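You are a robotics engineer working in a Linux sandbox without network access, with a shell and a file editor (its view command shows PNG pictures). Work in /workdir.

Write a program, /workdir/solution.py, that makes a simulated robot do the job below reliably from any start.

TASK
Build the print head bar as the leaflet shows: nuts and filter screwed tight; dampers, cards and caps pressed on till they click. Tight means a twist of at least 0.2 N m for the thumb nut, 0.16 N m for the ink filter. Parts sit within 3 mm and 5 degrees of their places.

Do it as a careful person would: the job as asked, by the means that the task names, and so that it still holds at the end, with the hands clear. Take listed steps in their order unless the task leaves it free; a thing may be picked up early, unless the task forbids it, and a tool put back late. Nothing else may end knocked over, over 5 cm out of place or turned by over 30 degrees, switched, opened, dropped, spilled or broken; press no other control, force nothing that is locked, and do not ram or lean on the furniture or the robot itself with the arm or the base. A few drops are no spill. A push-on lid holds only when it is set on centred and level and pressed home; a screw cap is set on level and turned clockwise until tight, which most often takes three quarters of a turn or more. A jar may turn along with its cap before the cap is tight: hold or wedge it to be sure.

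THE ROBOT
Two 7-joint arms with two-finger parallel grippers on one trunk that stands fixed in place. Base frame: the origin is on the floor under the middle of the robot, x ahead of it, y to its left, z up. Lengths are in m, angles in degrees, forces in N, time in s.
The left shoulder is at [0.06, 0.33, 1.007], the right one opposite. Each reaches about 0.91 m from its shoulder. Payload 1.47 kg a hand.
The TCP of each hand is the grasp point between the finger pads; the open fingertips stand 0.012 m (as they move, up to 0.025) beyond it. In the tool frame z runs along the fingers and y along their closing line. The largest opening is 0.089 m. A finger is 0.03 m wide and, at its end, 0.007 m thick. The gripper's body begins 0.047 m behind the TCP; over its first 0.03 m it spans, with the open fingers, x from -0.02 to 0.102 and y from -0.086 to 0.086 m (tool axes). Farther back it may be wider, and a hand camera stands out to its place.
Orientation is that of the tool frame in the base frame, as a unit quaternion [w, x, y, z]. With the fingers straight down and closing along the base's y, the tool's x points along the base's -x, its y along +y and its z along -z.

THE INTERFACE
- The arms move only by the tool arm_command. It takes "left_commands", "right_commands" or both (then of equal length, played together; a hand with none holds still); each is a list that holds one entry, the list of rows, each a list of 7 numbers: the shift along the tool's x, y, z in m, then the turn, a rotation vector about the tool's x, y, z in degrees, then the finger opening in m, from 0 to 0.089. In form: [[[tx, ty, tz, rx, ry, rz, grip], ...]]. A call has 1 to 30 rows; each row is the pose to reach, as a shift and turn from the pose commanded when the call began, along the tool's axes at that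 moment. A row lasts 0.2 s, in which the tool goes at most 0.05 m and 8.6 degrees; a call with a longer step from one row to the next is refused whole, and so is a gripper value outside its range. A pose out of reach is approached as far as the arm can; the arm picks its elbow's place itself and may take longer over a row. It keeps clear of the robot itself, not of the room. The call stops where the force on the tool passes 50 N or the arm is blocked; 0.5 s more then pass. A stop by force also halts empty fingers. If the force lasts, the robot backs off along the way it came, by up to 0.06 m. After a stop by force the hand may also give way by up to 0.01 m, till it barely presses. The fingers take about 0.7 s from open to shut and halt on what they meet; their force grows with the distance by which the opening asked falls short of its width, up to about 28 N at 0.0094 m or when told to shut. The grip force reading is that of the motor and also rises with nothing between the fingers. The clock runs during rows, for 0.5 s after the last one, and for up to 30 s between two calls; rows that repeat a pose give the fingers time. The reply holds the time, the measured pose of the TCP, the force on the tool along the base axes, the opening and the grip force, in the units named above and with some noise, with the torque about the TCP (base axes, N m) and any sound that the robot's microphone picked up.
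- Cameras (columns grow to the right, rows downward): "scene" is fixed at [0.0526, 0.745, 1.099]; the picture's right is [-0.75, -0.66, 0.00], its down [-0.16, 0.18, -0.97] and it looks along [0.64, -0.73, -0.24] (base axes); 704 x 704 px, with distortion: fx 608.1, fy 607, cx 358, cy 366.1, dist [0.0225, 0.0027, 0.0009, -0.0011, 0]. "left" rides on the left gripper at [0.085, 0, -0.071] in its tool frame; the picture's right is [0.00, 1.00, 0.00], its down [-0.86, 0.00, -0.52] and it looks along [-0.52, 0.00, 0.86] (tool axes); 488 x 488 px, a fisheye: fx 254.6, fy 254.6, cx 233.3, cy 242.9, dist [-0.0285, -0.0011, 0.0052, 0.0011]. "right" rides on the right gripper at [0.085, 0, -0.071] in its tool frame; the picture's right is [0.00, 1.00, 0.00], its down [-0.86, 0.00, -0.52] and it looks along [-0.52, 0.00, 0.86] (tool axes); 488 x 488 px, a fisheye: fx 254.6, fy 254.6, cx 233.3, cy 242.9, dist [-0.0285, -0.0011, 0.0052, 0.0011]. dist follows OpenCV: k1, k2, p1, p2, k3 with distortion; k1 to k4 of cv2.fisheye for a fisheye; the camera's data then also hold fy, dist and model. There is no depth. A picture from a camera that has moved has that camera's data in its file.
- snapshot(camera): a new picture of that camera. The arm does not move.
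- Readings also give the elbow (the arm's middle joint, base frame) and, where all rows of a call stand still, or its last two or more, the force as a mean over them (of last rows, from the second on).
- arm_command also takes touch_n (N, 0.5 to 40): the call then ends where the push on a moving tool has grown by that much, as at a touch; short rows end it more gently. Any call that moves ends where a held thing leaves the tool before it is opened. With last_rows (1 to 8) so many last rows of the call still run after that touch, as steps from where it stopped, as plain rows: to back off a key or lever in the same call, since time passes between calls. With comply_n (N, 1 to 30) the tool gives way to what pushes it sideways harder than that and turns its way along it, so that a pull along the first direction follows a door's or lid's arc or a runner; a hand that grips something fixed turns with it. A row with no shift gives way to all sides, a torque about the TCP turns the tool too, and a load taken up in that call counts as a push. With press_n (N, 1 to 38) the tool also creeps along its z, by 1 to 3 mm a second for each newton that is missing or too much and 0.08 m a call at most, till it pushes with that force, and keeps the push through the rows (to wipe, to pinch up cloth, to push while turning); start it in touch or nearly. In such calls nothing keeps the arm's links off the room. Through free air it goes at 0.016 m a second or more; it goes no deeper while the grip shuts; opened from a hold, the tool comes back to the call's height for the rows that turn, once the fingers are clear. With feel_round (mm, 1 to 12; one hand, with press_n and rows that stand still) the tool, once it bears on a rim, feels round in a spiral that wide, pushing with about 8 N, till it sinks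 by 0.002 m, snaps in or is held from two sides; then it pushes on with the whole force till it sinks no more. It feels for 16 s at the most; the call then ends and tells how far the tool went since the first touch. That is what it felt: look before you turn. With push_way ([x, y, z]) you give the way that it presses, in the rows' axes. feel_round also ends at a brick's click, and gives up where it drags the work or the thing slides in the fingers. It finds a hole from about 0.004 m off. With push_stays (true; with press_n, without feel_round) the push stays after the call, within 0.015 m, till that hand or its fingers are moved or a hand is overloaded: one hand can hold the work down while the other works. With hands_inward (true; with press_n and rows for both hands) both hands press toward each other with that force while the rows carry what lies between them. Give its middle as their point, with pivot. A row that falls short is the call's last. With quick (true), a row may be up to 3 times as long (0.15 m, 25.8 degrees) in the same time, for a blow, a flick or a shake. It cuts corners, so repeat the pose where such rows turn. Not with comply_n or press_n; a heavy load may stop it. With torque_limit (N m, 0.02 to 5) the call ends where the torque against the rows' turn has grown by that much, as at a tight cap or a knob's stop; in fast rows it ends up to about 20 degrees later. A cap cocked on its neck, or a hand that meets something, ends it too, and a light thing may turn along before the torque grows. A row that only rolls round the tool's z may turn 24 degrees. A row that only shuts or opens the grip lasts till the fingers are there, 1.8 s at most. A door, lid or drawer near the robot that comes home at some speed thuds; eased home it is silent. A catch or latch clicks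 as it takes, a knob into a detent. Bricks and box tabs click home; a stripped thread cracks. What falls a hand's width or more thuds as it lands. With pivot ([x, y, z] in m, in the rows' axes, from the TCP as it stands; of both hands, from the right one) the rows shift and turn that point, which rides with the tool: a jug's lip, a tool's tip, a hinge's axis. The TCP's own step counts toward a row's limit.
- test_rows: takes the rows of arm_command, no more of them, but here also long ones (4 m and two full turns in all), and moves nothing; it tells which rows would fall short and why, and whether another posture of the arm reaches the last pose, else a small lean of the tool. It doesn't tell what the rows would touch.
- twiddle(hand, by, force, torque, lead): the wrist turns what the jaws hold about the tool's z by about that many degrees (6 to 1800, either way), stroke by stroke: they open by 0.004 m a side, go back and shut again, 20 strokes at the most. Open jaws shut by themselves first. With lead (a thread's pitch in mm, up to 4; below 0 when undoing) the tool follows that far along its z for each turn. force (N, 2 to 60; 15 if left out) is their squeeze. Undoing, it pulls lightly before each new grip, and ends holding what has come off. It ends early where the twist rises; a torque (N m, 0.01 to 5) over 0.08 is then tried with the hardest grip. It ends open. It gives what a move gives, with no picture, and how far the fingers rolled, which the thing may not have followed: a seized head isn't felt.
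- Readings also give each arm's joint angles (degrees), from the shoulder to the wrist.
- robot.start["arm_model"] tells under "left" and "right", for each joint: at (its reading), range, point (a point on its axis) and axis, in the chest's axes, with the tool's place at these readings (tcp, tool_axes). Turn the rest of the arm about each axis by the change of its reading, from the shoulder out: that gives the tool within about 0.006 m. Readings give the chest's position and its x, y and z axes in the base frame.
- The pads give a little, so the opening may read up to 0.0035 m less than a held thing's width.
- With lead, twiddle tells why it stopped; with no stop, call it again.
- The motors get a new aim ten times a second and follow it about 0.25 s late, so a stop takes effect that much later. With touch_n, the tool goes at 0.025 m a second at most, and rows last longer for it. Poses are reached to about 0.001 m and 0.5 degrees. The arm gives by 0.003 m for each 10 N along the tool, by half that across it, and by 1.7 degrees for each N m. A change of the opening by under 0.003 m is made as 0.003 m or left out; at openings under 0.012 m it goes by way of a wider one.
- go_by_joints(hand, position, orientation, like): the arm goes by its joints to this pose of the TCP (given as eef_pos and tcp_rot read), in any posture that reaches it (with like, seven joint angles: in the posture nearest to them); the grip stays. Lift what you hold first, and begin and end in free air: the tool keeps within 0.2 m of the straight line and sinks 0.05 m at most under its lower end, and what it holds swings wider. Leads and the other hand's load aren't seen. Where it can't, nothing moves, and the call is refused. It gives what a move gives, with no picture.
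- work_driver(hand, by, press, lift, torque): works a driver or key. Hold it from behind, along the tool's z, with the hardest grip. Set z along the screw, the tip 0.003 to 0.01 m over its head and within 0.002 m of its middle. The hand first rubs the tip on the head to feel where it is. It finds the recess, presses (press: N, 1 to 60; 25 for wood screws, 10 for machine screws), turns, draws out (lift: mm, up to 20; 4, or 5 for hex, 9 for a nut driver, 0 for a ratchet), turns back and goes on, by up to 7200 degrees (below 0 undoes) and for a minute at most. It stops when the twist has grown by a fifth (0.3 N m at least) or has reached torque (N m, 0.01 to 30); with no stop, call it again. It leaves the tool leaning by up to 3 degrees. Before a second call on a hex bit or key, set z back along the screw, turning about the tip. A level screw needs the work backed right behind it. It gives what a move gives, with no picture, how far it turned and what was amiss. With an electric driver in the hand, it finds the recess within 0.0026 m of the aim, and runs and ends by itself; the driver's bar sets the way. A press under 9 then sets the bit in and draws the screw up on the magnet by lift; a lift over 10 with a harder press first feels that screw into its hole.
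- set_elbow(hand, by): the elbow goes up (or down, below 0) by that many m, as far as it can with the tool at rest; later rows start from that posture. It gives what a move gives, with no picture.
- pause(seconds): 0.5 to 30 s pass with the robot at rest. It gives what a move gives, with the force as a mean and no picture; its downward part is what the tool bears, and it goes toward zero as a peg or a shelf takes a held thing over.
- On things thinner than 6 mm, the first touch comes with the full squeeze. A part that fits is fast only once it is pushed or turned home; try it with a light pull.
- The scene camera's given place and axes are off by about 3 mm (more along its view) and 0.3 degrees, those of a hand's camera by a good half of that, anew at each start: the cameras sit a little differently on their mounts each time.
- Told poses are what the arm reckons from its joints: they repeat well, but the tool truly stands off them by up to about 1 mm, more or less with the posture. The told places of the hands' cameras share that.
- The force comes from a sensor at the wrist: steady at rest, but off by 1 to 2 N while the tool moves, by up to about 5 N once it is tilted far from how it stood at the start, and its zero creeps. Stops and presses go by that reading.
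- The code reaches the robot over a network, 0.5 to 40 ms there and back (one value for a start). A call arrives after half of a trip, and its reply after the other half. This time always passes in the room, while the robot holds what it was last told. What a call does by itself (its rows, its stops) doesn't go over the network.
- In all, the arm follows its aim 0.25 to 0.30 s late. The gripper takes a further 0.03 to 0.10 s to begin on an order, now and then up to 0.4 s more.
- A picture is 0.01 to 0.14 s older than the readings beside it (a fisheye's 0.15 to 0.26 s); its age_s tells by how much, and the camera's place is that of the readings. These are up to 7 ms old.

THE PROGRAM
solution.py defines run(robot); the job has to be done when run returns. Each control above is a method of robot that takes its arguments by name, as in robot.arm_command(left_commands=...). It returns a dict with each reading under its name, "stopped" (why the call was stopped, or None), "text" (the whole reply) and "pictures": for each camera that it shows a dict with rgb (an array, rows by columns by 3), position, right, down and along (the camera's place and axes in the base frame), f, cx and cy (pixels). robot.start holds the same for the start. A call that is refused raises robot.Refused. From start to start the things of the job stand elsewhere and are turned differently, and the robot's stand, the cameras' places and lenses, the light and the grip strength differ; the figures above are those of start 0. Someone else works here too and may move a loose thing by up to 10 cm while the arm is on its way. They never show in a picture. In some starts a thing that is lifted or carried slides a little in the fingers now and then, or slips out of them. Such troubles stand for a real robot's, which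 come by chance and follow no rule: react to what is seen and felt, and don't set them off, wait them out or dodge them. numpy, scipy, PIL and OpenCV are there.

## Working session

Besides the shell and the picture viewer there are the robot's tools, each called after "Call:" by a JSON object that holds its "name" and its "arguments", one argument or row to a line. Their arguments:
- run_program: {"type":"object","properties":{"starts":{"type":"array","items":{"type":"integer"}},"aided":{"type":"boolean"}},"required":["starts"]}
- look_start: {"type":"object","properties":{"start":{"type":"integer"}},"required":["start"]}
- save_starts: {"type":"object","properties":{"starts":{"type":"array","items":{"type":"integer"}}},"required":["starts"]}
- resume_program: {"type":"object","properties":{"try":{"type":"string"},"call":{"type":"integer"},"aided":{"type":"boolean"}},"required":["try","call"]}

Start 0 reads:
clock: 0.0
left_eef_pos: [0.3942, 0.2423, 1.0833]
left_tcp_rot: [0.0, 0.0, 1.0, 0.0]
left_ft_force: [0.0, 0.0, 0.0]
left_wrist_torque: [0.0, 0.0, 0.0]
left_opening: 0.0888
left_gripper_force: 0.1
left_joint angles: [35.3, -27.0, -15.8, 122.4, -7.1, 83.7, -158.1]
left_elbow: [-0.0031, 0.392, 1.2909]
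right_eef_pos: [0.4454, -0.1266, 1.0621]
right_tcp_rot: [0.0, 0.001, 1.0, 0.001]
right_ft_force: [0.0, 0.0, 0.0]
right_wrist_torque: [0.0, 0.0, 0.0]
right_opening: 0.0888
right_gripper_force: 0.1
right_joint angles: [46.6, -8.9, -17.2, 110.6, -2.6, 78.0, -149.8]
right_elbow: [0.074, -0.338, 1.3041]
chest position: [0.0001, -0.0001, 1.0071]
chest axes: [[1.0, -0.0004, 0.0], [0.0004, 1.0, 0.0], [0.0, 0.0, 1.0]]
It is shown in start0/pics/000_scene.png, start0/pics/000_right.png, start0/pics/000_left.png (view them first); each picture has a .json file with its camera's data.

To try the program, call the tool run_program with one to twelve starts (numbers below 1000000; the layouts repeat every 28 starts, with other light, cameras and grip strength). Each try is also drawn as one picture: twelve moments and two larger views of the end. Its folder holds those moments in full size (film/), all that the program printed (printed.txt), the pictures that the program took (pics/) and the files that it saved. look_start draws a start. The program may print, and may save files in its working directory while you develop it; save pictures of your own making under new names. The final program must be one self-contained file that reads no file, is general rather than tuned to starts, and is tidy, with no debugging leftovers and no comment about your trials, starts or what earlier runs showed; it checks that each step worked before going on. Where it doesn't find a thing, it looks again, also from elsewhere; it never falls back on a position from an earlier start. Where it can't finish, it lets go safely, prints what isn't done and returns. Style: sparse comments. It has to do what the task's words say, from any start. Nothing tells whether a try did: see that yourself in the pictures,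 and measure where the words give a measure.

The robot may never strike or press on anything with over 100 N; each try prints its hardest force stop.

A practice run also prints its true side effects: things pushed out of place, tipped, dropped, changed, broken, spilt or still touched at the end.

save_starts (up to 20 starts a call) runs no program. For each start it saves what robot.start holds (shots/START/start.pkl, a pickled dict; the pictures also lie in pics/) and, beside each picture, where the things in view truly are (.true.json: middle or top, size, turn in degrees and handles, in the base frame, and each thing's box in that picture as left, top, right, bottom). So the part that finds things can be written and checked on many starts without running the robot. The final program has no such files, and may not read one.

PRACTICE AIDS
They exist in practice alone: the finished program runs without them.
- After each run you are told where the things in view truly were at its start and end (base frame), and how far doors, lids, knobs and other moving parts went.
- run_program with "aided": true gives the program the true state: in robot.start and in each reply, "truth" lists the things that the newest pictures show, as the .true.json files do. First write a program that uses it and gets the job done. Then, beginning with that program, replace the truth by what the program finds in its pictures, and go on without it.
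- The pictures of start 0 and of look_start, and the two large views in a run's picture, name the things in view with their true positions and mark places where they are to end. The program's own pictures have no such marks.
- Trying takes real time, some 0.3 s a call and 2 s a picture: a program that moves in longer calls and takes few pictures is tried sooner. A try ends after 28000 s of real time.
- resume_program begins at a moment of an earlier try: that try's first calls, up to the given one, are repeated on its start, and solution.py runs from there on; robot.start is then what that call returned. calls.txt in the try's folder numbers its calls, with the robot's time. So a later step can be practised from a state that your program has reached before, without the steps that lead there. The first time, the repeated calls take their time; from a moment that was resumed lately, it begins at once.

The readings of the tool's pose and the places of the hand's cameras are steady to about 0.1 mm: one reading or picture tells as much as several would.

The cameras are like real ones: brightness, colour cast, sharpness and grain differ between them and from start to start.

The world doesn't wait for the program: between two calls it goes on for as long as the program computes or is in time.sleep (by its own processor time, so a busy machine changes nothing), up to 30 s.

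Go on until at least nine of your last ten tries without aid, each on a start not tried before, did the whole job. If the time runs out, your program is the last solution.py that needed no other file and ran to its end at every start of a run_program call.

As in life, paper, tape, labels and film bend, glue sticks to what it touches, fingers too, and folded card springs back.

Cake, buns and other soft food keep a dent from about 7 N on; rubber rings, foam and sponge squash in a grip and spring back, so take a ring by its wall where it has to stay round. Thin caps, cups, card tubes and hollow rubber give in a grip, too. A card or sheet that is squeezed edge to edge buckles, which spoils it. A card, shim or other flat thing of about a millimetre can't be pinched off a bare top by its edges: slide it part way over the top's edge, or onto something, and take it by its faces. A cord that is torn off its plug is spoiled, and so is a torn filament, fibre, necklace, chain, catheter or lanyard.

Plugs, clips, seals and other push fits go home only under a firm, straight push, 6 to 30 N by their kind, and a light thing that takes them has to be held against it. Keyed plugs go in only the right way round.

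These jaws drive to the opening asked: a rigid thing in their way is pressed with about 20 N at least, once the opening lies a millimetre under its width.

```bash
cd /workdir; ls -laR . | head -50; nproc; free -g; python3 -V; python3 -c "import cv2, scipy, numpy; print(cv2.__version__, scipy.__version__, numpy.__version__)"; pip list 2>/dev/null
```

```text
.:
total 16
drwxr-xr-x  4 agent agent 4096 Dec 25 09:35 .
drwxr-xr-x 22 root  root  4096 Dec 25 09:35 ..
drwxr-xr-x  2 agent agent 4096 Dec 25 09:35 pics
drwxr-xr-x  3 agent agent 4096 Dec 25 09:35 start0

./pics:
total 8
drwxr-xr-x 2 agent agent 4096 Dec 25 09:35 .
drwxr-xr-x 4 agent agent 4096 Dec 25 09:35 ..

./start0:
total 12
drwxr-xr-x 3 agent agent 4096 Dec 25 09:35 .
drwxr-xr-x 4 agent agent 4096 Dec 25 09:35 ..
drwxr-xr-x 2 agent agent 4096 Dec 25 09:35 pics

./start0/pics:
total 1232
drwxr-xr-x 2 agent agent   4096 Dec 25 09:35 .
drwxr-xr-x 3 agent agent   4096 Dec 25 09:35 ..
-rw-r--r-- 1 agent agent    273 Jan  1  1970 000_left.json
-rw-r--r-- 1 agent agent 296852 Jan  1  1970 000_left.png
-rw-r--r-- 1 agent agent    274 Jan  1  1970 000_right.json
-rw-r--r-- 1 agent agent 304551 Jan  1  1970 000_right.png
-rw-r--r-- 1 agent agent    274 Jan  1  1970 000_scene.json
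-rw-r--r-- 1 agent agent 631270 Jan  1  1970 000_scene.png
2
               total        used        free      shared  buff/cache   available
Mem:               3           0           3           0           0           3
Swap:              0           0           0
Python 3.13.15
4.12.0 1.16.1 2.3.5
```

View /workdir/start0/pics/000_scene.png

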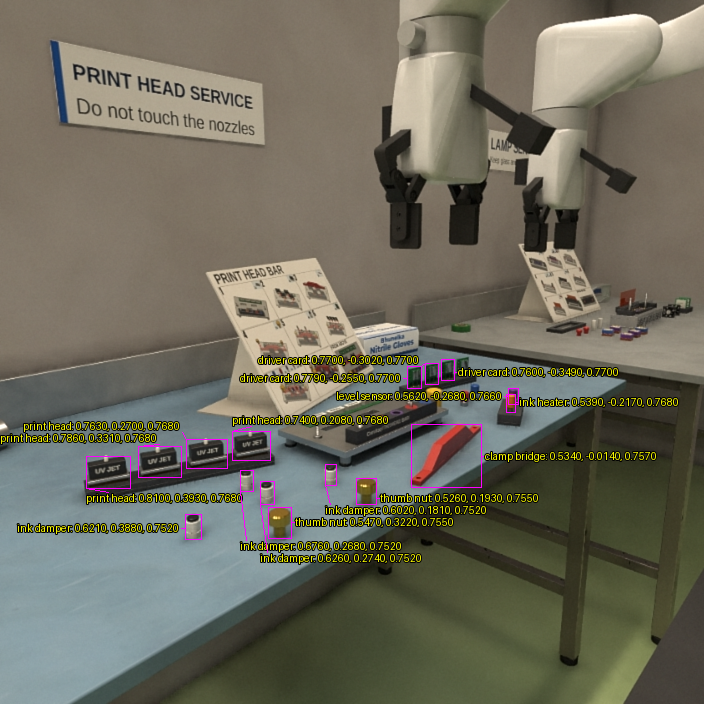

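View /workdir/start0/pics/000_right.png

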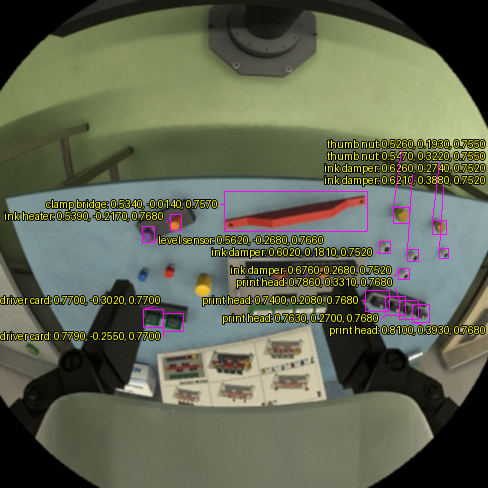

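View /workdir/start0/pics/000_left.png

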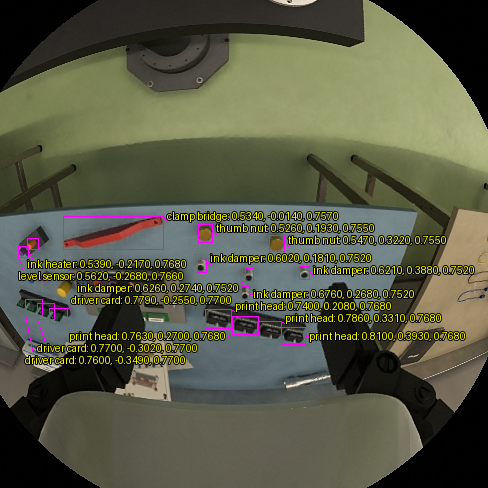

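Call:
{"name": "save_starts", "arguments": {
  "starts": [0,1,2,3,4,5,6,7,8,9,10,11,12,13]
}}

```text
shots/0: start.pkl, pics/000_scene.true.json, pics/000_right.true.json, pics/000_left.true.json
shots/1: start.pkl, pics/000_scene.true.json, pics/000_right.true.json, pics/000_left.true.json
shots/2: start.pkl, pics/000_scene.true.json, pics/000_right.true.json, pics/000_left.true.json
shots/3: start.pkl, pics/000_scene.true.json, pics/000_right.true.json, pics/000_left.true.json
shots/4: start.pkl, pics/000_scene.true.json, pics/000_right.true.json, pics/000_left.true.json
shots/5: start.pkl, pics/000_scene.true.json, pics/000_right.true.json, pics/000_left.true.json
shots/6: start.pkl, pics/000_scene.true.json, pics/000_right.true.json, pics/000_left.true.json
shots/7: start.pkl, pics/000_scene.true.json, pics/000_right.true.json, pics/000_left.true.json
shots/8: start.pkl, pics/000_scene.true.json, pics/000_right.true.json, pics/000_left.true.json
shots/9: start.pkl, pics/000_scene.true.json, pics/000_right.true.json, pics/000_left.true.json
shots/10: start.pkl, pics/000_scene.true.json, pics/000_right.true.json, pics/000_left.true.json
shots/11: start.pkl, pics/000_scene.true.json, pics/000_right.true.json, pics/000_left.true.json
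shots/12: start.pkl, pics/000_scene.true.json, pics/000_right.true.json, pics/000_left.true.json
shots/13: start.pkl, pics/000_scene.true.json, pics/000_right.true.json, pics/000_left.true.json
```

```bash
cd /workdir; cat start0/pics/*.json; ls -R shots | head -40
```

```text
{"position": [0.3088, 0.242, 1.1539], "right": [0.0021, 1.0, -0.0003], "down": [0.8564, -0.0016, 0.5163], "along": [0.5163, -0.0013, -0.8564], "f": 254.6, "cx": 233.3, "cy": 242.9, "fy": 254.6, "dist": [-0.0285, -0.0011, 0.0052, 0.0011], "model": "fisheye", "age_s": 0.226}{"position": [0.3604, -0.1269, 1.1323], "right": [0.0027, 1.0, 0.0006], "down": [0.8563, -0.0026, 0.5166], "along": [0.5166, -0.0008, -0.8563], "f": 254.6, "cx": 233.3, "cy": 242.9, "fy": 254.6, "dist": [-0.0285, -0.0011, 0.0052, 0.0011], "model": "fisheye", "age_s": 0.198}{"position": [0.0526, 0.745, 1.099], "right": [-0.752, -0.6592, 0.0], "down": [-0.1572, 0.1794, -0.9711], "along": [0.6401, -0.7303, -0.2385], "f": 608.1, "cx": 358.0, "cy": 366.1, "fy": 607.0, "dist": [0.0225, 0.0027, 0.0009, -0.0011, 0], "model": "radial", "age_s": 0.103}shots:
0
1
10
11
12
13
2
3
4
5
6
7
8
9

shots/0:
pics
start.pkl

shots/0/pics:
000_left.json
000_left.png
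000_left.true.json
000_right.json
000_right.png
000_right.true.json
000_scene.json
000_scene.png
000_scene.true.json

shots/1:
pics
start.pkl

shots/1/pics:
000_left.json
000_left.png
000_left.true.json
000_right.json
```

```bash
cd /workdir; for c in scene left right; do echo == $c; python3 -c "
import json
d=json.load(open('shots/0/pics/000_$c.true.json'))
print(type(d))
for t in (d if isinstance(d,list) else d.items()): print(t)
"; done; python3 -c "
import pickle
d=pickle.load(open('shots/0/start.pkl','rb'))
for k,v in d.items():
    if k=='pictures':
        for c,p in v.items(): print(c,{a:(b if a!='rgb' else b.shape) for a,b in p.items()})
    else: print(k,repr(v))
"
```

```text
== scene
<class 'dict'>
('time_s', 0.0)
('things', [{'name': 'print head', 'centre': [0.81, 0.393, 0.768], 'size': [0.052, 0.026, 0.045], 'yaw': -111.0, 'tilt': 0, 'foot_top_z': [0.746, 0.791], 'box': [86, 456, 130, 488]}, {'name': 'print head', 'centre': [0.786, 0.331, 0.768], 'size': [0.052, 0.026, 0.045], 'yaw': -111.0, 'tilt': 0, 'foot_top_z': [0.746, 0.791], 'box': [138, 446, 181, 477]}, {'name': 'print head', 'centre': [0.763, 0.27, 0.768], 'size': [0.052, 0.026, 0.045], 'yaw': -111.0, 'tilt': 0, 'foot_top_z': [0.746, 0.791], 'box': [186, 439, 227, 468]}, {'name': 'print head', 'centre': [0.74, 0.208, 0.768], 'size': [0.052, 0.026, 0.045], 'yaw': -111.0, 'tilt': 0, 'foot_top_z': [0.746, 0.791], 'box': [232, 431, 270, 460]}, {'name': 'clamp bridge', 'centre': [0.534, -0.014, 0.757], 'size': [0.256, 0.015, 0.034], 'yaw': -78.0, 'tilt': 0, 'foot_top_z': [0.74, 0.774], 'box': [411, 424, 481, 487]}, {'name': 'ink heater', 'centre': [0.539, -0.217, 0.768], 'size': [0.015, 0.015, 0.044], 'yaw': -67.0, 'tilt': 0, 'foot_top_z': [0.746, 0.79], 'box': [506, 394, 515, 412]}, {'name': 'level sensor',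 'centre': [0.562, -0.268, 0.766], 'size': [0.017, 0.017, 0.04], 'yaw': -67.0, 'tilt': 0, 'foot_top_z': [0.746, 0.786], 'box': [508, 388, 518, 404]}, {'name': 'ink damper', 'centre': [0.621, 0.388, 0.752], 'size': [0.016, 0.016, 0.025], 'yaw': -111.0, 'tilt': 0, 'foot_top_z': [0.74, 0.765], 'box': [185, 514, 201, 539]}, {'name': 'ink damper', 'centre': [0.676, 0.268, 0.752], 'size': [0.016, 0.016, 0.025], 'yaw': -102.0, 'tilt': 0, 'foot_top_z': [0.74, 0.765], 'box': [240, 470, 253, 491]}, {'name': 'ink damper', 'centre': [0.626, 0.274, 0.752], 'size': [0.016, 0.016, 0.025], 'yaw': -124.0, 'tilt': 0, 'foot_top_z': [0.74, 0.765], 'box': [260, 481, 274, 504]}, {'name': 'ink damper', 'centre': [0.602, 0.181, 0.752], 'size': [0.016, 0.016, 0.025], 'yaw': -73.0, 'tilt': 0, 'foot_top_z': [0.74, 0.765], 'box': [325, 464, 336, 485]}, {'name': 'thumb nut', 'centre': [0.547, 0.322, 0.755], 'size': [0.025, 0.025, 0.03], 'yaw': -76.0, 'tilt': 0, 'foot_top_z': [0.74, 0.769], 'box': [268, 507, 291, 538]}, {'name': 'thumb nut', 'centre': [0.526, 0.193, 0.755], 'size': [0.025, 0.025, 0.03], 'yaw': -88.0, 'tilt': 0, 'foot_top_z': [0.74, 0.769], 'box': [356, 478, 376, 504]}, {'name': 'driver card', 'centre': [0.779, -0.255, 0.77], 'size': [0.036, 0.012, 0.048], 'yaw': -101.0, 'tilt': 0, 'foot_top_z': [0.746, 0.794], 'box': [407, 366, 421, 388]}, {'name': 'driver card', 'centre': [0.77, -0.302, 0.77], 'size': [0.036, 0.012, 0.048], 'yaw': -101.0, 'tilt': 0, 'foot_top_z': [0.746, 0.794], 'box': [425, 363, 438, 384]}, {'name': 'driver card', 'centre': [0.76, -0.349, 0.77], 'size': [0.036, 0.012, 0.048], 'yaw': -101.0, 'tilt': 0, 'foot_top_z': [0.746, 0.794], 'box': [441, 359, 454, 380]}])
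== left
<class 'dict'>
('time_s', 0.0)
('things', [{'name': 'print head', 'centre': [0.81, 0.393, 0.768], 'size': [0.052, 0.026, 0.045], 'yaw': -111.0, 'tilt': 0, 'foot_top_z': [0.746, 0.791], 'box': [281, 327, 305, 344]}, {'name': 'print head', 'centre': [0.786, 0.331, 0.768], 'size': [0.052, 0.026, 0.045], 'yaw': -111.0, 'tilt': 0, 'foot_top_z': [0.746, 0.791], 'box': [257, 321, 281, 339]}, {'name': 'print head', 'centre': [0.763, 0.27, 0.768], 'size': [0.052, 0.026, 0.045], 'yaw': -111.0, 'tilt': 0, 'foot_top_z': [0.746, 0.791], 'box': [232, 316, 258, 334]}, {'name': 'print head', 'centre': [0.74, 0.208, 0.768], 'size': [0.052, 0.026, 0.045], 'yaw': -111.0, 'tilt': 0, 'foot_top_z': [0.746, 0.791], 'box': [205, 309, 231, 328]}, {'name': 'clamp bridge', 'centre': [0.534, -0.014, 0.757], 'size': [0.256, 0.015, 0.034], 'yaw': -78.0, 'tilt': 0, 'foot_top_z': [0.74, 0.774], 'box': [63, 216, 163, 249]}, {'name': 'ink heater', 'centre': [0.539, -0.217, 0.768], 'size': [0.015, 0.015, 0.044], 'yaw': -67.0, 'tilt': 0, 'foot_top_z': [0.746, 0.79], 'box': [27, 238, 38, 249]}, {'name': 'level sensor', 'centre': [0.562, -0.268, 0.766], 'size': [0.017, 0.017, 0.04], 'yaw': -67.0, 'tilt': 0, 'foot_top_z': [0.746, 0.786], 'box': [18, 246, 28, 257]}, {'name': 'ink damper', 'centre': [0.621, 0.388, 0.752], 'size': [0.016, 0.016, 0.025], 'yaw': -111.0, 'tilt': 0, 'foot_top_z': [0.74, 0.765], 'box': [299, 266, 309, 279]}, {'name': 'ink damper', 'centre': [0.676, 0.268, 0.752], 'size': [0.016, 0.016, 0.025], 'yaw': -102.0, 'tilt': 0, 'foot_top_z': [0.74, 0.765], 'box': [241, 286, 249, 299]}, {'name': 'ink damper', 'centre': [0.626, 0.274, 0.752], 'size': [0.016, 0.016, 0.025], 'yaw': -124.0, 'tilt': 0, 'foot_top_z': [0.74, 0.765], 'box': [245, 268, 253, 281]}, {'name': 'ink damper', 'centre':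 [0.602, 0.181, 0.752], 'size': [0.016, 0.016, 0.025], 'yaw': -73.0, 'tilt': 0, 'foot_top_z': [0.74, 0.765], 'box': [197, 259, 206, 272]}, {'name': 'thumb nut', 'centre': [0.547, 0.322, 0.755], 'size': [0.025, 0.025, 0.03], 'yaw': -76.0, 'tilt': 0, 'foot_top_z': [0.74, 0.769], 'box': [269, 235, 284, 251]}, {'name': 'thumb nut', 'centre': [0.526, 0.193, 0.755], 'size': [0.025, 0.025, 0.03], 'yaw': -88.0, 'tilt': 0, 'foot_top_z': [0.74, 0.769], 'box': [198, 224, 212, 242]}, {'name': 'driver card', 'centre': [0.779, -0.255, 0.77], 'size': [0.036, 0.012, 0.048], 'yaw': -101.0, 'tilt': 0, 'foot_top_z': [0.746, 0.794], 'box': [49, 308, 67, 323]}, {'name': 'driver card', 'centre': [0.77, -0.302, 0.77], 'size': [0.036, 0.012, 0.048], 'yaw': -101.0, 'tilt': 0, 'foot_top_z': [0.746, 0.794], 'box': [37, 303, 54, 319]}, {'name': 'driver card', 'centre': [0.76, -0.349, 0.77], 'size': [0.036, 0.012, 0.048], 'yaw': -101.0, 'tilt': 0, 'foot_top_z': [0.746, 0.794], 'box': [25, 299, 42, 315]}])
== right
<class 'dict'>
('time_s', 0.0)
('things', [{'name': 'print head', 'centre': [0.81, 0.393, 0.768], 'size': [0.052, 0.026, 0.045], 'yaw': -111.0, 'tilt': 0, 'foot_top_z': [0.746, 0.791], 'box': [412, 304, 429, 322]}, {'name': 'print head', 'centre': [0.786, 0.331, 0.768], 'size': [0.052, 0.026, 0.045], 'yaw': -111.0, 'tilt': 0, 'foot_top_z': [0.746, 0.791], 'box': [399, 300, 418, 319]}, {'name': 'print head', 'centre': [0.763, 0.27, 0.768], 'size': [0.052, 0.026, 0.045], 'yaw': -111.0, 'tilt': 0, 'foot_top_z': [0.746, 0.791], 'box': [385, 296, 405, 315]}, {'name': 'print head', 'centre': [0.74, 0.208, 0.768], 'size': [0.052, 0.026, 0.045], 'yaw': -111.0, 'tilt': 0, 'foot_top_z': [0.746, 0.791], 'box': [365, 290, 389, 311]}, {'name': 'clamp bridge', 'centre': [0.534, -0.014, 0.757], 'size': [0.256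, 0.015, 0.034], 'yaw': -78.0, 'tilt': 0, 'foot_top_z': [0.74, 0.774], 'box': [224, 191, 367, 231]}, {'name': 'ink heater', 'centre': [0.539, -0.217, 0.768], 'size': [0.015, 0.015, 0.044], 'yaw': -67.0, 'tilt': 0, 'foot_top_z': [0.746, 0.79], 'box': [170, 214, 181, 230]}, {'name': 'level sensor', 'centre': [0.562, -0.268, 0.766], 'size': [0.017, 0.017, 0.04], 'yaw': -67.0, 'tilt': 0, 'foot_top_z': [0.746, 0.786], 'box': [142, 226, 154, 242]}, {'name': 'ink damper', 'centre': [0.621, 0.388, 0.752], 'size': [0.016, 0.016, 0.025], 'yaw': -111.0, 'tilt': 0, 'foot_top_z': [0.74, 0.765], 'box': [439, 248, 448, 258]}, {'name': 'ink damper', 'centre': [0.676, 0.268, 0.752], 'size': [0.016, 0.016, 0.025], 'yaw': -102.0, 'tilt': 0, 'foot_top_z': [0.74, 0.765], 'box': [398, 268, 409, 279]}, {'name': 'ink damper', 'centre': [0.626, 0.274, 0.752], 'size': [0.016, 0.016, 0.025], 'yaw': -124.0, 'tilt': 0, 'foot_top_z': [0.74, 0.765], 'box': [407, 249, 418, 261]}, {'name': 'ink damper', 'centre': [0.602, 0.181, 0.752], 'size': [0.016, 0.016, 0.025], 'yaw': -73.0, 'tilt': 0, 'foot_top_z': [0.74, 0.765], 'box': [379, 241, 390, 253]}, {'name': 'thumb nut', 'centre': [0.547, 0.322, 0.755], 'size': [0.025, 0.025, 0.03], 'yaw': -76.0, 'tilt': 0, 'foot_top_z': [0.74, 0.769], 'box': [432, 220, 446, 234]}, {'name': 'thumb nut', 'centre': [0.526, 0.193, 0.755], 'size': [0.025, 0.025, 0.03], 'yaw': -88.0, 'tilt': 0, 'foot_top_z': [0.74, 0.769], 'box': [393, 207, 409, 223]}, {'name': 'driver card', 'centre': [0.779, -0.255, 0.77], 'size': [0.036, 0.012, 0.048], 'yaw': -101.0, 'tilt': 0, 'foot_top_z': [0.746, 0.794], 'box': [163, 313, 183, 331]}, {'name': 'driver card', 'centre': [0.77, -0.302, 0.77], 'size': [0.036, 0.012, 0.048], 'yaw': -101.0, 'tilt': 0, 'foot_top_z': [0.746, 0.794], 'box': [143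, 309, 163, 327]}, {'name': 'driver card', 'centre': [0.76, -0.349, 0.77], 'size': [0.036, 0.012, 0.048], 'yaw': -101.0, 'tilt': 0, 'foot_top_z': [0.746, 0.794]}])
stopped None
text 'clock: 0.0\nleft_eef_pos: [0.3942, 0.2423, 1.0833]\nleft_tcp_rot: [0.0, 0.0, 1.0, 0.0]\nleft_ft_force: [0.0, 0.0, 0.0]\nleft_wrist_torque: [0.0, 0.0, 0.0]\nleft_opening: 0.0888\nleft_gripper_force: 0.1\nleft_joint angles: [35.3, -27.0, -15.8, 122.4, -7.1, 83.7, -158.1]\nleft_elbow: [-0.0031, 0.392, 1.2909]\nright_eef_pos: [0.4454, -0.1266, 1.0621]\nright_tcp_rot: [0.0, 0.001, 1.0, 0.001]\nright_ft_force: [0.0, 0.0, 0.0]\nright_wrist_torque: [0.0, 0.0, 0.0]\nright_opening: 0.0888\nright_gripper_force: 0.1\nright_joint angles: [46.6, -8.9, -17.2, 110.6, -2.6, 78.0, -149.8]\nright_elbow: [0.074, -0.338, 1.3041]\nchest position: [0.0001, -0.0001, 1.0071]\nchest axes: [[1.0, -0.0004, 0.0], [0.0004, 1.0, 0.0], [0.0, 0.0, 1.0]]'
clock 0.0
left_eef_pos [0.3942, 0.2423, 1.0833]
left_tcp_rot [0.0, 0.0, 1.0, 0.0]
left_ft_force [0.0, 0.0, 0.0]
left_wrist_torque [0.0, 0.0, 0.0]
left_opening 0.0888
left_gripper_force 0.1
left_joint angles [35.3, -27.0, -15.8, 122.4, -7.1, 83.7, -158.1]
left_elbow [-0.0031, 0.392, 1.2909]
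right_eef_pos [0.4454, -0.1266, 1.0621]
right_tcp_rot [0.0, 0.001, 1.0, 0.001]
right_ft_force [0.0, 0.0, 0.0]
right_wrist_torque [0.0, 0.0, 0.0]
right_opening 0.0888
right_gripper_force 0.1
right_joint angles [46.6, -8.9, -17.2, 110.6, -2.6, 78.0, -149.8]
right_elbow [0.074, -0.338, 1.3041]
chest position [0.0001, -0.0001, 1.0071]
chest axes [[1.0, -0.0004, 0.0], [0.0004, 1.0, 0.0], [0.0, 0.0, 1.0]]
scene {'position': array([0.0526, 0.745 , 1.099 ]), 'right': array([-0.752 , -0.6592,  0.    ]), 'down': array([-0.1572,  0.1794, -0.9711]), 'along': array([ 0.6401, -0.7303, -0.2385]), 'f': 608.1, 'cx': 358.0, 'cy': 366.1, 'fy': 607.0, 'dist': array([ 0.0225,  0.0027,  0.0009, -0.0011,  0.    ]), 'model': 'radial', 'age_s': 0.103, 'rgb': (704, 704, 3)}
right {'position': array([ 0.3604, -0.1269,  1.1323]), 'right': array([2.7e-03, 1.0e+00, 6.0e-04]), 'down': array([ 0.8563, -0.0026,  0.5166]), 'along': array([ 5.166e-01, -8.000e-04, -8.563e-01]), 'f': 254.6, 'cx': 233.3, 'cy': 242.9, 'fy': 254.6, 'dist': array([-0.0285, -0.0011,  0.0052,  0.0011]), 'model': 'fisheye', 'age_s': 0.198, 'rgb': (488, 488, 3)}
left {'position': array([0.3088, 0.242 , 1.1539]), 'right': array([ 2.1e-03,  1.0e+00, -3.0e-04]), 'down': array([ 0.8564, -0.0016,  0.5163]), 'along': array([ 0.5163, -0.0013, -0.8564]), 'f': 254.6, 'cx': 233.3, 'cy': 242.9, 'fy': 254.6, 'dist': array([-0.0285, -0.0011,  0.0052,  0.0011]), 'model': 'fisheye', 'age_s': 0.226, 'rgb': (488, 488, 3)}
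arm_model {'left': {'at': [35.3, -26.98, -15.77, 122.43, -7.13, 83.72, -158.07], 'range': [[-175.0, 175.0], [-116.0, 118.0], [-175.0, 175.0], [-3.0, 181.0], [-175.0, 175.0], [-95.0, 178.0], [-175.0, 175.0]], 'point': [[0.06, 0.33, 0.0], [0.06, 0.33, 0.0], [-0.0485, 0.4068, 0.2611], [-0.0035, 0.3924, 0.284], [0.3237, 0.2709, 0.323], [0.3237, 0.2709, 0.323], [0.3941, 0.2425, 0.226]], 'axis': [[0.0, 0.0, -1.0], [0.5779, 0.8161, 0.0], [0.3702, -0.2621, -0.8912], [0.3584, 0.9254, -0.1233], [-0.9219, 0.3717, 0.1094], [0.3739, 0.9275, 0.0], [0.0001, 0.0, 1.0]], 'slides': [False, False, False, False, False, False, False], 'tcp': [0.3941, 0.2425, 0.0762], 'tool_axes': [[-1.0, 0.0004, 0.0001], [0.0004, 1.0, 0.0], [-0.0001, 0.0, -1.0]]}, 'right': {'at': [46.57, -8.94, -17.22, 110.56, -2.65, 77.98, -149.82], 'range': [[-175.0, 175.0], [-116.0, 118.0], [-175.0, 175.0], [-3.0, 181.0], [-175.0, 175.0], [-95.0, 178.0], [-175.0, 175.0]], 'point': [[0.06, -0.33, 0.0], [0.06, -0.33, 0.0], [0.0287, -0.3631, 0.2894], [0.074, -0.3378, 0.2972], [0.3796, -0.1648, 0.3017], [0.3796, -0.1648, 0.3017], [0.4453, -0.1266, 0.2048]], 'axis': [[0.0, 0.0, 1.0], [-0.7262, 0.6874, 0.0], [-0.1069, -0.1129, 0.9878], [-0.4927, 0.869, 0.046], [0.8461, 0.4907, -0.208], [-0.5015, 0.8651, 0.0009], [-0.0001, 0.0009, -1.0]], 'slides': [False, False, False, False, False, False, False], 'tcp': [0.4453, -0.1264, 0.055], 'tool_axes': [[-1.0, 0.0013, 0.0001], [0.0013, 1.0, 0.0009], [-0.0001, 0.0009, -1.0]]}}
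```

View /workdir/shots/0/pics/000_scene.png

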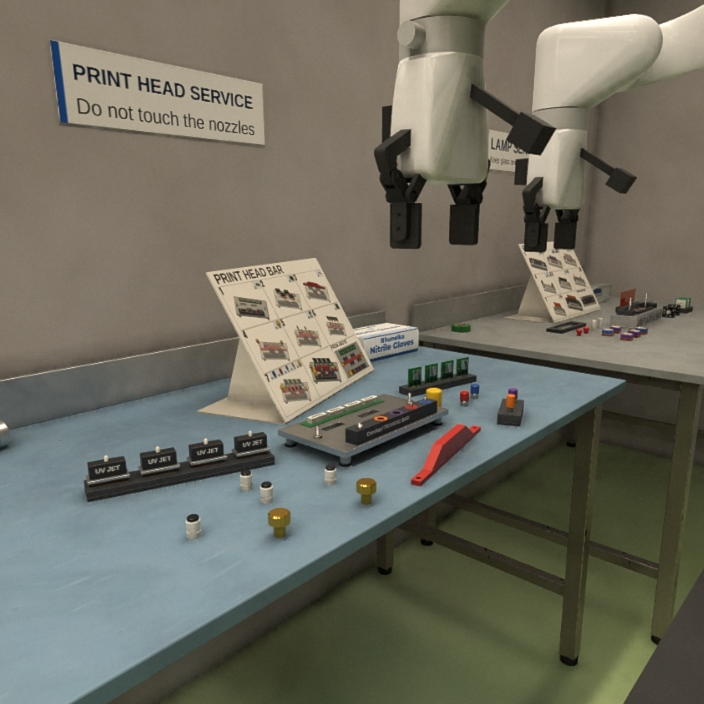

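```bash
cd /workdir; mkdir -p v; python3 -c "
import cv2,numpy as np
ims=[cv2.imread(f'shots/{i}/pics/000_scene.png')[220:620] for i in range(1,7)]
cv2.imwrite('v/m.png',np.vstack([np.hstack(ims[i:i+2]) for i in (0,2,4)]))
"
```

```text
(no output)
```

View /workdir/v/m.png

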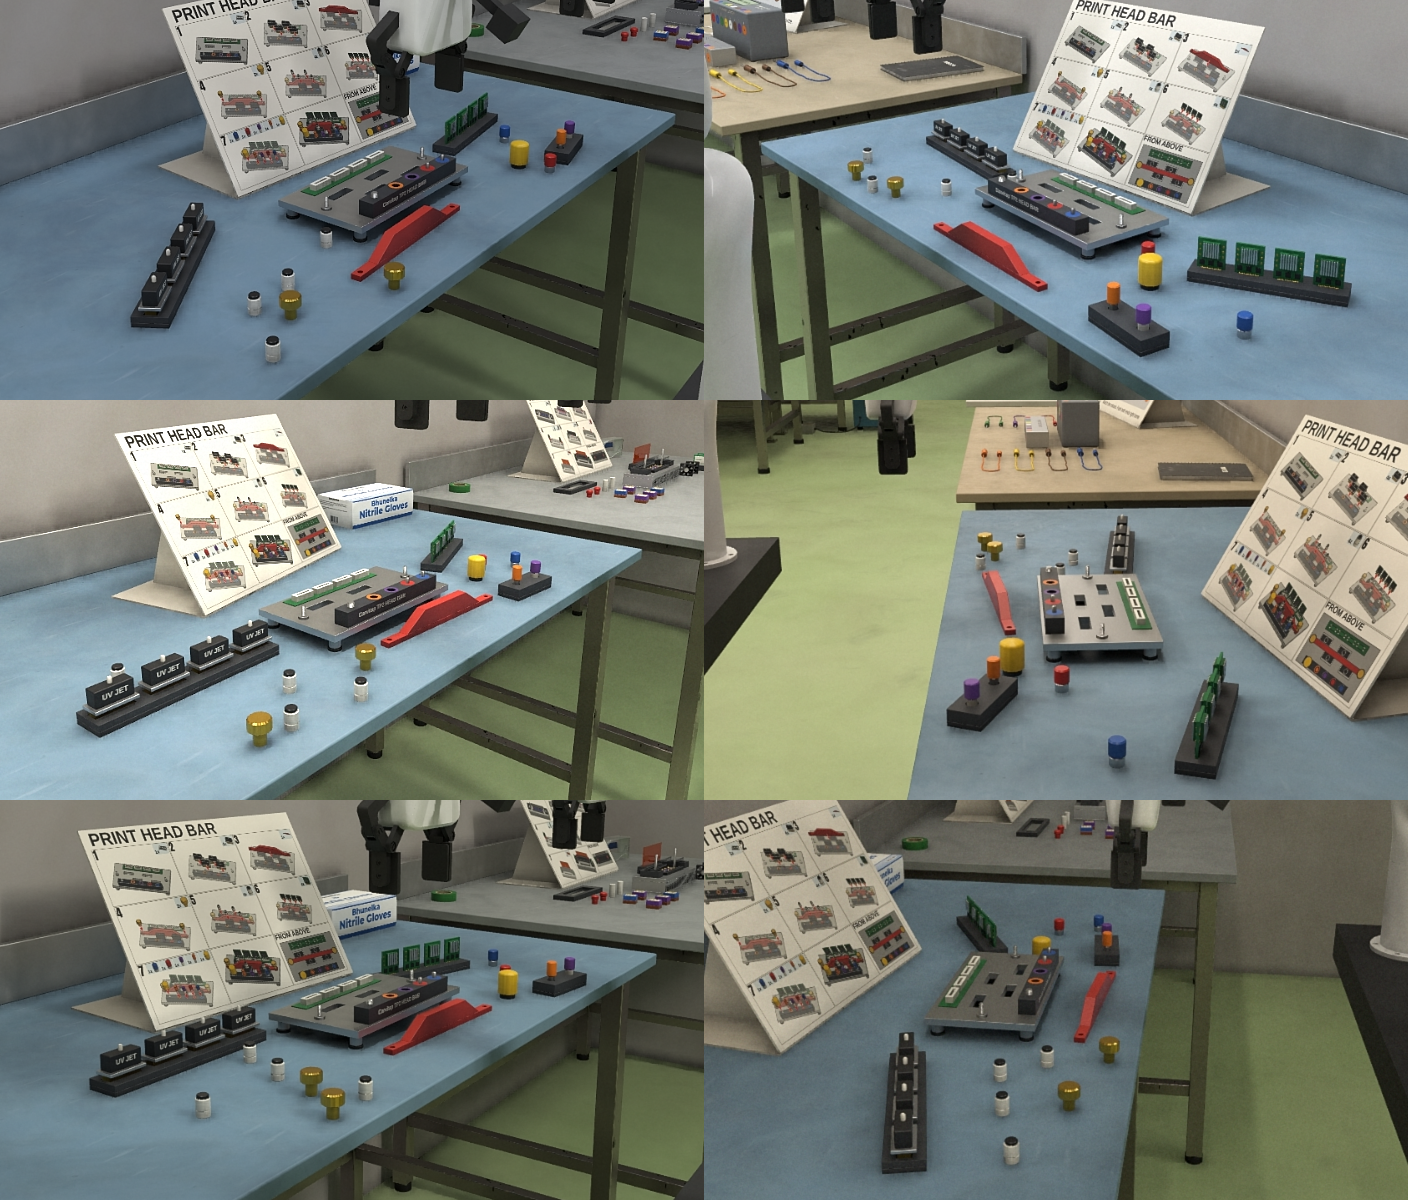

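Call:
{"name": "save_starts", "arguments": {
  "starts": [14,15,16,17,18,19,20,21,22,23,24,25,26,27]
}}

```text
shots/14: start.pkl, pics/000_scene.true.json, pics/000_right.true.json, pics/000_left.true.json
shots/15: start.pkl, pics/000_scene.true.json, pics/000_right.true.json, pics/000_left.true.json
shots/16: start.pkl, pics/000_scene.true.json, pics/000_right.true.json, pics/000_left.true.json
shots/17: start.pkl, pics/000_scene.true.json, pics/000_right.true.json, pics/000_left.true.json
shots/18: start.pkl, pics/000_scene.true.json, pics/000_right.true.json, pics/000_left.true.json
shots/19: start.pkl, pics/000_scene.true.json, pics/000_right.true.json, pics/000_left.true.json
shots/20: start.pkl, pics/000_scene.true.json, pics/000_right.true.json, pics/000_left.true.json
shots/21: start.pkl, pics/000_scene.true.json, pics/000_right.true.json, pics/000_left.true.json
shots/22: start.pkl, pics/000_scene.true.json, pics/000_right.true.json, pics/000_left.true.json
shots/23: start.pkl, pics/000_scene.true.json, pics/000_right.true.json, pics/000_left.true.json
shots/24: start.pkl, pics/000_scene.true.json, pics/000_right.true.json, pics/000_left.true.json
shots/25: start.pkl, pics/000_scene.true.json, pics/000_right.true.json, pics/000_left.true.json
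shots/26: start.pkl, pics/000_scene.true.json, pics/000_right.true.json, pics/000_left.true.json
shots/27: start.pkl, pics/000_scene.true.json, pics/000_right.true.json, pics/000_left.true.json
```

```bash
cd /workdir; python3 -c "
import json,pickle,collections
import numpy as np
R=collections.defaultdict(list)
for i in range(28):
    th={}
    for c in ('scene','left','right'):
        d=json.load(open(f'shots/{i}/pics/000_{c}.true.json'))
        for t in d['things']: th[(t['name'],tuple(t.get('centre',t.get('top',[0]))))]=t
    s=pickle.load(open(f'shots/{i}/start.pkl','rb'))
    print(i,len(th),np.round(s['pictures']['scene']['position'],2),s['left_eef_pos'],s['right_eef_pos'],s['chest position'], s['pictures']['left']['f'],s['pictures']['left']['rgb'].shape,s['pictures']['scene']['rgb'].shape,s['left_tcp_rot'])
    for t in th.values(): R[t['name']].append(t)
for n,l in R.items():
    c=np.array([t['centre'] for t in l]); y=np.array([t['yaw'] for t in l])
    print(n,len(l),c.min(0),c.max(0),y.min(),y.max(),set(tuple(t['size']) for t in l),set(k for t in l for k in t))
"
```

```text
0 16 [0.05 0.74 1.1 ] [0.3942, 0.2423, 1.0833] [0.4454, -0.1266, 1.0621] [0.0001, -0.0001, 1.0071] 254.6 (488, 488, 3) (704, 704, 3) [0.0, 0.0, 1.0, 0.0]
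1 16 [-0.08  1.06  1.33] [0.4259, 0.2859, 1.034] [0.4435, -0.1329, 1.0495] [-0.0001, 0.0002, 1.0071] 254.6 (488, 488, 3) (704, 704, 3) [0.0, 0.001, 1.0, 0.0]
2 16 [-0.13 -1.04  1.27] [0.4085, 0.218, 1.0526] [0.3732, -0.1175, 1.0715] [-0.0, 0.0001, 1.0071] 254.6 (488, 488, 3) (704, 704, 3) [0.0, 0.001, 1.0, 0.0]
3 16 [0.08 0.73 1.12] [0.41, 0.2155, 1.0712] [0.433, -0.1634, 1.0677] [-0.0, -0.0, 1.007] 254.6 (488, 488, 3) (704, 704, 3) [0.0, 0.0, 1.0, 0.0]
4 16 [ 0.58 -1.24  1.22] [0.391, 0.2473, 1.0702] [0.4488, -0.1131, 0.9988] [-0.0, -0.0002, 1.007] 254.6 (488, 488, 3) (704, 704, 3) [0.001, 0.0, 1.0, 0.0]
5 16 [-0.05  1.11  1.14] [0.435, 0.3096, 1.0059] [0.4422, -0.1368, 1.0045] [0.0001, 0.0001, 1.007] 254.6 (488, 488, 3) (704, 704, 3) [0.0, 0.0, 1.0, 0.001]
6 16 [0.42 1.27 1.27] [0.491, 0.2505, 1.0142] [0.4541, -0.0894, 1.0386] [-0.0, 0.0002, 1.0071] 254.6 (488, 488, 3) (704, 704, 3) [0.0, 0.0, 1.0, 0.0]
7 16 [ 0.17 -1.06  1.42] [0.4137, 0.2091, 1.0553] [0.4501, -0.1077, 1.0525] [0.0, 0.0, 1.0071] 254.6 (488, 488, 3) (704, 704, 3) [0.0, 0.0, 1.0, 0.0]
8 16 [0.07 0.74 1.16] [0.561, 0.3102, 1.0133] [0.4488, -0.1138, 1.0061] [0.0002, -0.0002, 1.007] 254.6 (488, 488, 3) (704, 704, 3) [-0.001, -0.001, 1.0, 0.002]
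9 16 [-0.19 -0.83  1.4 ] [0.5009, 0.3365, 1.0124] [0.4565, -0.0772, 1.0271] [-0.0, 0.0, 1.0071] 254.6 (488, 488, 3) (704, 704, 3) [0.001, 0.0, 1.0, 0.0]
10 16 [0.22 1.23 1.13] [0.4228, 0.2918, 1.0556] [0.3824, -0.0851, 1.0674] [0.0001, -0.0001, 1.007] 254.6 (488, 488, 3) (704, 704, 3) [-0.002, -0.001, 1.0, -0.001]
11 16 [0.13 0.86 1.09] [0.4798, 0.3792, 1.0004] [0.4535, -0.0951, 1.0272] [0.0001, -0.0, 1.0068] 254.6 (488, 488, 3) (704, 704, 3) [0.001, -0.001, 1.0, 0.0]
12 16 [-0.03  0.61  1.13] [0.4473, 0.3135, 1.018] [0.4469, -0.1193, 1.0477] [0.0, 0.0, 1.007] 254.6 (488, 488, 3) (704, 704, 3) [0.0, 0.0, 1.0, 0.0]
13 16 [ 0.47 -1.16  1.44] [0.4573, 0.3414, 1.0463] [0.3843, -0.0745, 1.0942] [0.0, 0.0002, 1.007] 254.6 (488, 488, 3) (704, 704, 3) [0.001, 0.0, 1.0, -0.001]
14 16 [0.09 1.2  1.17] [0.4282, 0.2551, 1.018] [0.4592, -0.0588, 1.0288] [0.0001, -0.0002, 1.0069] 254.6 (488, 488, 3) (704, 704, 3) [0.0, 0.0, 1.0, 0.0]
15 16 [0.54 1.14 1.12] [0.3095, 0.6437, 1.0033] [0.4567, -0.0742, 1.0234] [-0.0001, -0.0003, 1.007] 254.6 (488, 488, 3) (704, 704, 3) [0.0, 0.0, 1.0, 0.0]
16 16 [0.41 0.85 1.23] [0.3964, 0.29, 1.0406] [0.3851, -0.0704, 1.059] [-0.0001, -0.0001, 1.0072] 254.6 (488, 488, 3) (704, 704, 3) [0.001, 0.001, 1.0, 0.001]
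17 16 [0.49 1.46 1.36] [0.3054, 0.6466, 1.0321] [0.3836, -0.0755, 1.0697] [-0.0, 0.0001, 1.007] 254.6 (488, 488, 3) (704, 704, 3) [-0.001, 0.001, 1.0, -0.001]
18 16 [0.1  1.15 1.17] [0.3878, 0.2521, 1.0732] [0.3734, -0.1165, 1.0807] [0.0, -0.0, 1.0071] 254.6 (488, 488, 3) (704, 704, 3) [0.001, 0.0, 1.0, 0.0]
19 16 [0.02 1.13 1.13] [0.4628, 0.3342, 1.0122] [0.5064, -0.0976, 0.9983] [-0.0, -0.0001, 1.0069] 254.6 (488, 488, 3) (704, 704, 3) [0.0, 0.0, 1.0, 0.0]
20 16 [-0.05  1.02  1.35] [0.4131, 0.2086, 1.0563] [0.4494, -0.109, 1.0151] [-0.0001, -0.0002, 1.0068] 254.6 (488, 488, 3) (704, 704, 3) [0.0, 0.0, 1.0, 0.0]
21 16 [ 0.31 -1.02  1.1 ] [0.4176, 0.2006, 1.0772] [0.3869, -0.5619, 1.0881] [-0.0001, 0.0, 1.0071] 254.6 (488, 488, 3) (704, 704, 3) [0.001, 0.0, 1.0, 0.0]
22 16 [-0.12 -0.91  1.42] [0.3801, 0.2633, 1.0903] [0.444, -0.1311, 1.0174] [0.0001, 0.0001, 1.007] 254.6 (488, 488, 3) (704, 704, 3) [0.0, 0.001, 1.0, 0.0]
23 16 [0.06 1.17 1.22] [0.4176, 0.2746, 1.043] [0.3805, -0.0905, 1.1007] [0.0001, -0.0002, 1.0069] 254.6 (488, 488, 3) (704, 704, 3) [0.0, 0.0, 1.0, 0.0]
24 16 [0.57 1.29 1.22] [0.5311, 0.32, 1.0125] [0.4563, -0.0774, 1.026] [0.0001, 0.0002, 1.007] 254.6 (488, 488, 3) (704, 704, 3) [0.0, 0.0, 1.0, 0.001]
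25 16 [0.17 0.83 1.19] [0.3962, 0.2381, 1.1057] [0.3846, -0.0736, 1.0878] [0.0001, -0.0001, 1.007] 254.6 (488, 488, 3) (704, 704, 3) [0.0, 0.002, 1.0, 0.0]
26 16 [-0.03  0.68  1.21] [0.4911, 0.3659, 1.0261] [0.4757, -0.1142, 0.9982] [-0.0001, -0.0, 1.0069] 254.6 (488, 488, 3) (704, 704, 3) [0.0, 0.0, 1.0, -0.001]
27 16 [0.22 0.83 1.11] [0.3964, 0.3126, 1.054] [0.3872, -0.0578, 1.0512] [-0.0001, 0.0002, 1.0069] 254.6 (488, 488, 3) (704, 704, 3) [0.0, -0.001, 1.0, 0.0]
print head 112 [0.686 0.181 0.768] [0.811 0.444 0.768] -118.0 -57.0 {(0.052, 0.026, 0.045)} {'centre', 'foot_top_z', 'size', 'yaw', 'name', 'box', 'tilt'}
clamp bridge 28 [ 0.523 -0.09   0.757] [0.58  0.098 0.757] -104.0 -76.0 {(0.256, 0.015, 0.034)} {'centre', 'foot_top_z', 'size', 'yaw', 'name', 'box', 'tilt'}
ink heater 28 [ 0.52  -0.312  0.768] [ 0.594 -0.174  0.768] -114.0 -61.0 {(0.015, 0.015, 0.044)} {'centre', 'foot_top_z', 'size', 'yaw', 'name', 'box', 'tilt'}
level sensor 28 [ 0.518 -0.368  0.766] [ 0.595 -0.23   0.766] -114.0 -61.0 {(0.017, 0.017, 0.04)} {'centre', 'foot_top_z', 'size', 'yaw', 'name', 'box', 'tilt'}
ink damper 112 [0.509 0.153 0.752] [0.759 0.437 0.752] -128.0 -55.0 {(0.016, 0.016, 0.025)} {'centre', 'foot_top_z', 'size', 'yaw', 'name', 'box', 'tilt'}
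thumb nut 56 [0.51  0.138 0.755] [0.691 0.384 0.755] -129.0 -57.0 {(0.025, 0.025, 0.03)} {'centre', 'foot_top_z', 'size', 'yaw', 'name', 'box', 'tilt'}
driver card 84 [ 0.697 -0.357  0.77 ] [ 0.815 -0.176  0.77 ] -111.0 -59.0 {(0.036, 0.012, 0.048)} {'centre', 'foot_top_z', 'size', 'yaw', 'name', 'box', 'tilt'}
```

Call:
{"name": "look_start", "arguments": {
  "start": 2
}}

```text
clock: 0.0
left_eef_pos: [0.4085, 0.218, 1.0526]
left_tcp_rot: [0.0, 0.001, 1.0, 0.0]
left_ft_force: [0.0, 0.0, 0.0]
left_wrist_torque: [0.0, 0.0, 0.0]
left_opening: 0.0887
left_gripper_force: 0.1
left_joint angles: [37.3, -23.1, -16.0, 124.6, -6.4, 77.8, -156.2]
left_elbow: [0.014, 0.383, 1.296]
right_eef_pos: [0.3732, -0.1175, 1.0715]
right_tcp_rot: [0.0, 0.0, 1.0, 0.0]
right_ft_force: [0.0, 0.0, 0.0]
right_wrist_torque: [0.0, 0.0, 0.0]
right_opening: 0.0887
right_gripper_force: 0.0
right_joint angles: [62.2, -21.4, -22.9, 119.2, -8.3, 80.8, -138.0]
right_elbow: [0.0491, -0.3939, 1.2973]
chest position: [-0.0, 0.0001, 1.0071]
chest axes: [[1.0, -0.0004, 0.0], [0.0004, 1.0, 0.0], [0.0, 0.0, 1.0]]
pictures: runs/003_start2/pics/000_scene.png, runs/003_start2/pics/000_right.png, runs/003_start2/pics/000_left.png
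```

View /workdir/runs/003_start2/pics/000_scene.png

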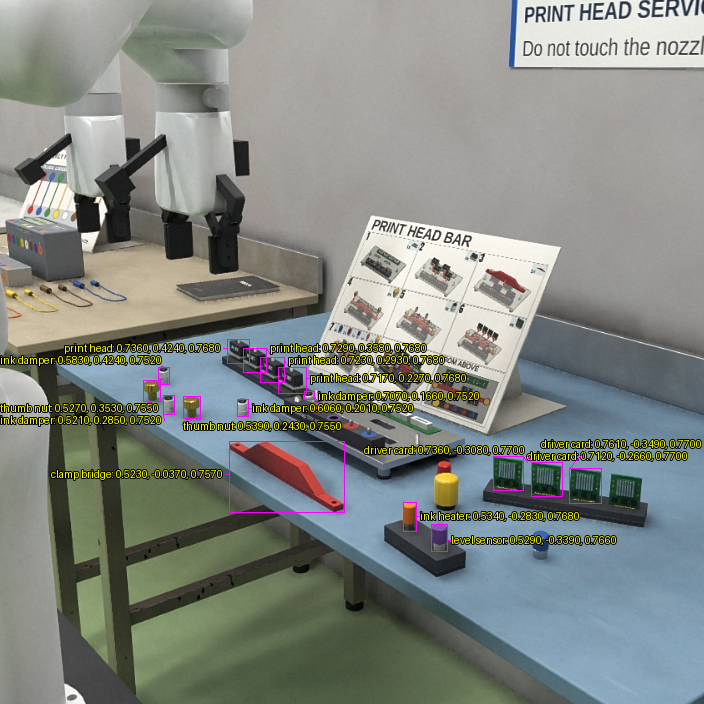

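```bash
mkdir -p /workdir/dev; cd /workdir; cat > dev/lib0.py <<'EOF'
import time, pickle
import numpy as np, cv2
from scipy.spatial.transform import Rotation as Rot

DOWN = np.diag([-1.0, 1.0, -1.0])
def rz(a): return Rot.from_euler('z', a, degrees=True).as_matrix()
def ry(a): return Rot.from_euler('y', a, degrees=True).as_matrix()
def rx(a): return Rot.from_euler('x', a, degrees=True).as_matrix()
def quat_mat(q): return Rot.from_quat([q[1], q[2], q[3], q[0]]).as_matrix()

class Arm:
    def __init__(s, robot, side):
        s.robot, s.side = robot, side
        s.read(robot.start)
        s.p, s.R = s.pos.copy(), s.rot.copy()
        s.grip = 0.089
    def read(s, r):
        s.last = r
        s.pos = np.array(r[s.side + '_eef_pos']); s.rot = quat_mat(r[s.side + '_tcp_rot'])
        s.force = np.array(r[s.side + '_ft_force']); s.opening = r[s.side + '_opening']
        s.torque = np.array(r[s.side + '_wrist_torque'])
    def rows(s, rows, **kw):
        r = s.robot.arm_command(**{s.side + '_commands': [rows]}, **kw)
        s.read(r)
        return r
    def go(s, p, R=None, grip=None, step=0.045, hold=0, **kw):
        R = s.R if R is None else R
        if grip is not None: s.grip = grip
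        p = np.array(p, float)
        d = s.R.T @ (p - s.p); w = Rot.from_matrix(s.R.T @ R).as_rotvec(degrees=True)
        n = int(max(1, np.ceil(np.linalg.norm(d) / step), np.ceil(np.linalg.norm(w) / 8.0)))
        if n > 28:
            s.go((s.p + p) / 2, s.R @ Rot.from_rotvec(w / 2, degrees=True).as_matrix(), step=step, **kw)
            return s.go(p, R, step=step, hold=hold, **kw)
        rows = [[*map(float, d * k / n), *map(float, w * k / n), s.grip] for k in range(1, n + 1)]
        rows += [rows[-1]] * hold
        r = s.rows(rows, **kw)
        if r['stopped']:
            s.p, s.R = s.pos.copy(), s.rot.copy()
        else:
            s.p, s.R = p, R
        return r
    def snap(s):
        return s.robot.snapshot(camera=s.side)['pictures'][s.side]
EOF
cat > dev/e1.py <<'EOF'
def run(robot):
    L, R = Arm(robot, 'left'), Arm(robot, 'right')
    t=time.time()
    r = L.go([0.45, 0.40, 1.05]); print(r['text'], r.keys(), r['pictures'].keys(), time.time()-t)
    for p, pitch in [((0.70,-0.02,1.0),20),((0.76,0.0,0.95),25),((0.76,0.06,0.97),25),((0.76,-0.10,0.97),25),((0.76,-0.10,0.90),25),((0.76,-0.02,0.90),25),((0.76,0.06,0.90),25),((0.70,-0.02,0.95),-20),((0.70,-0.02,0.88),0)]:
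        t=time.time()
        r = R.go(p, ry(-pitch) @ DOWN, hold=2)
        print(p, R.pos, r['stopped'], r['pictures'].keys(), time.time()-t)
        t=time.time(); R.snap(); print(time.time()-t)
EOF
cat dev/lib0.py dev/e1.py > solution.py
```

```text
(no output)
```

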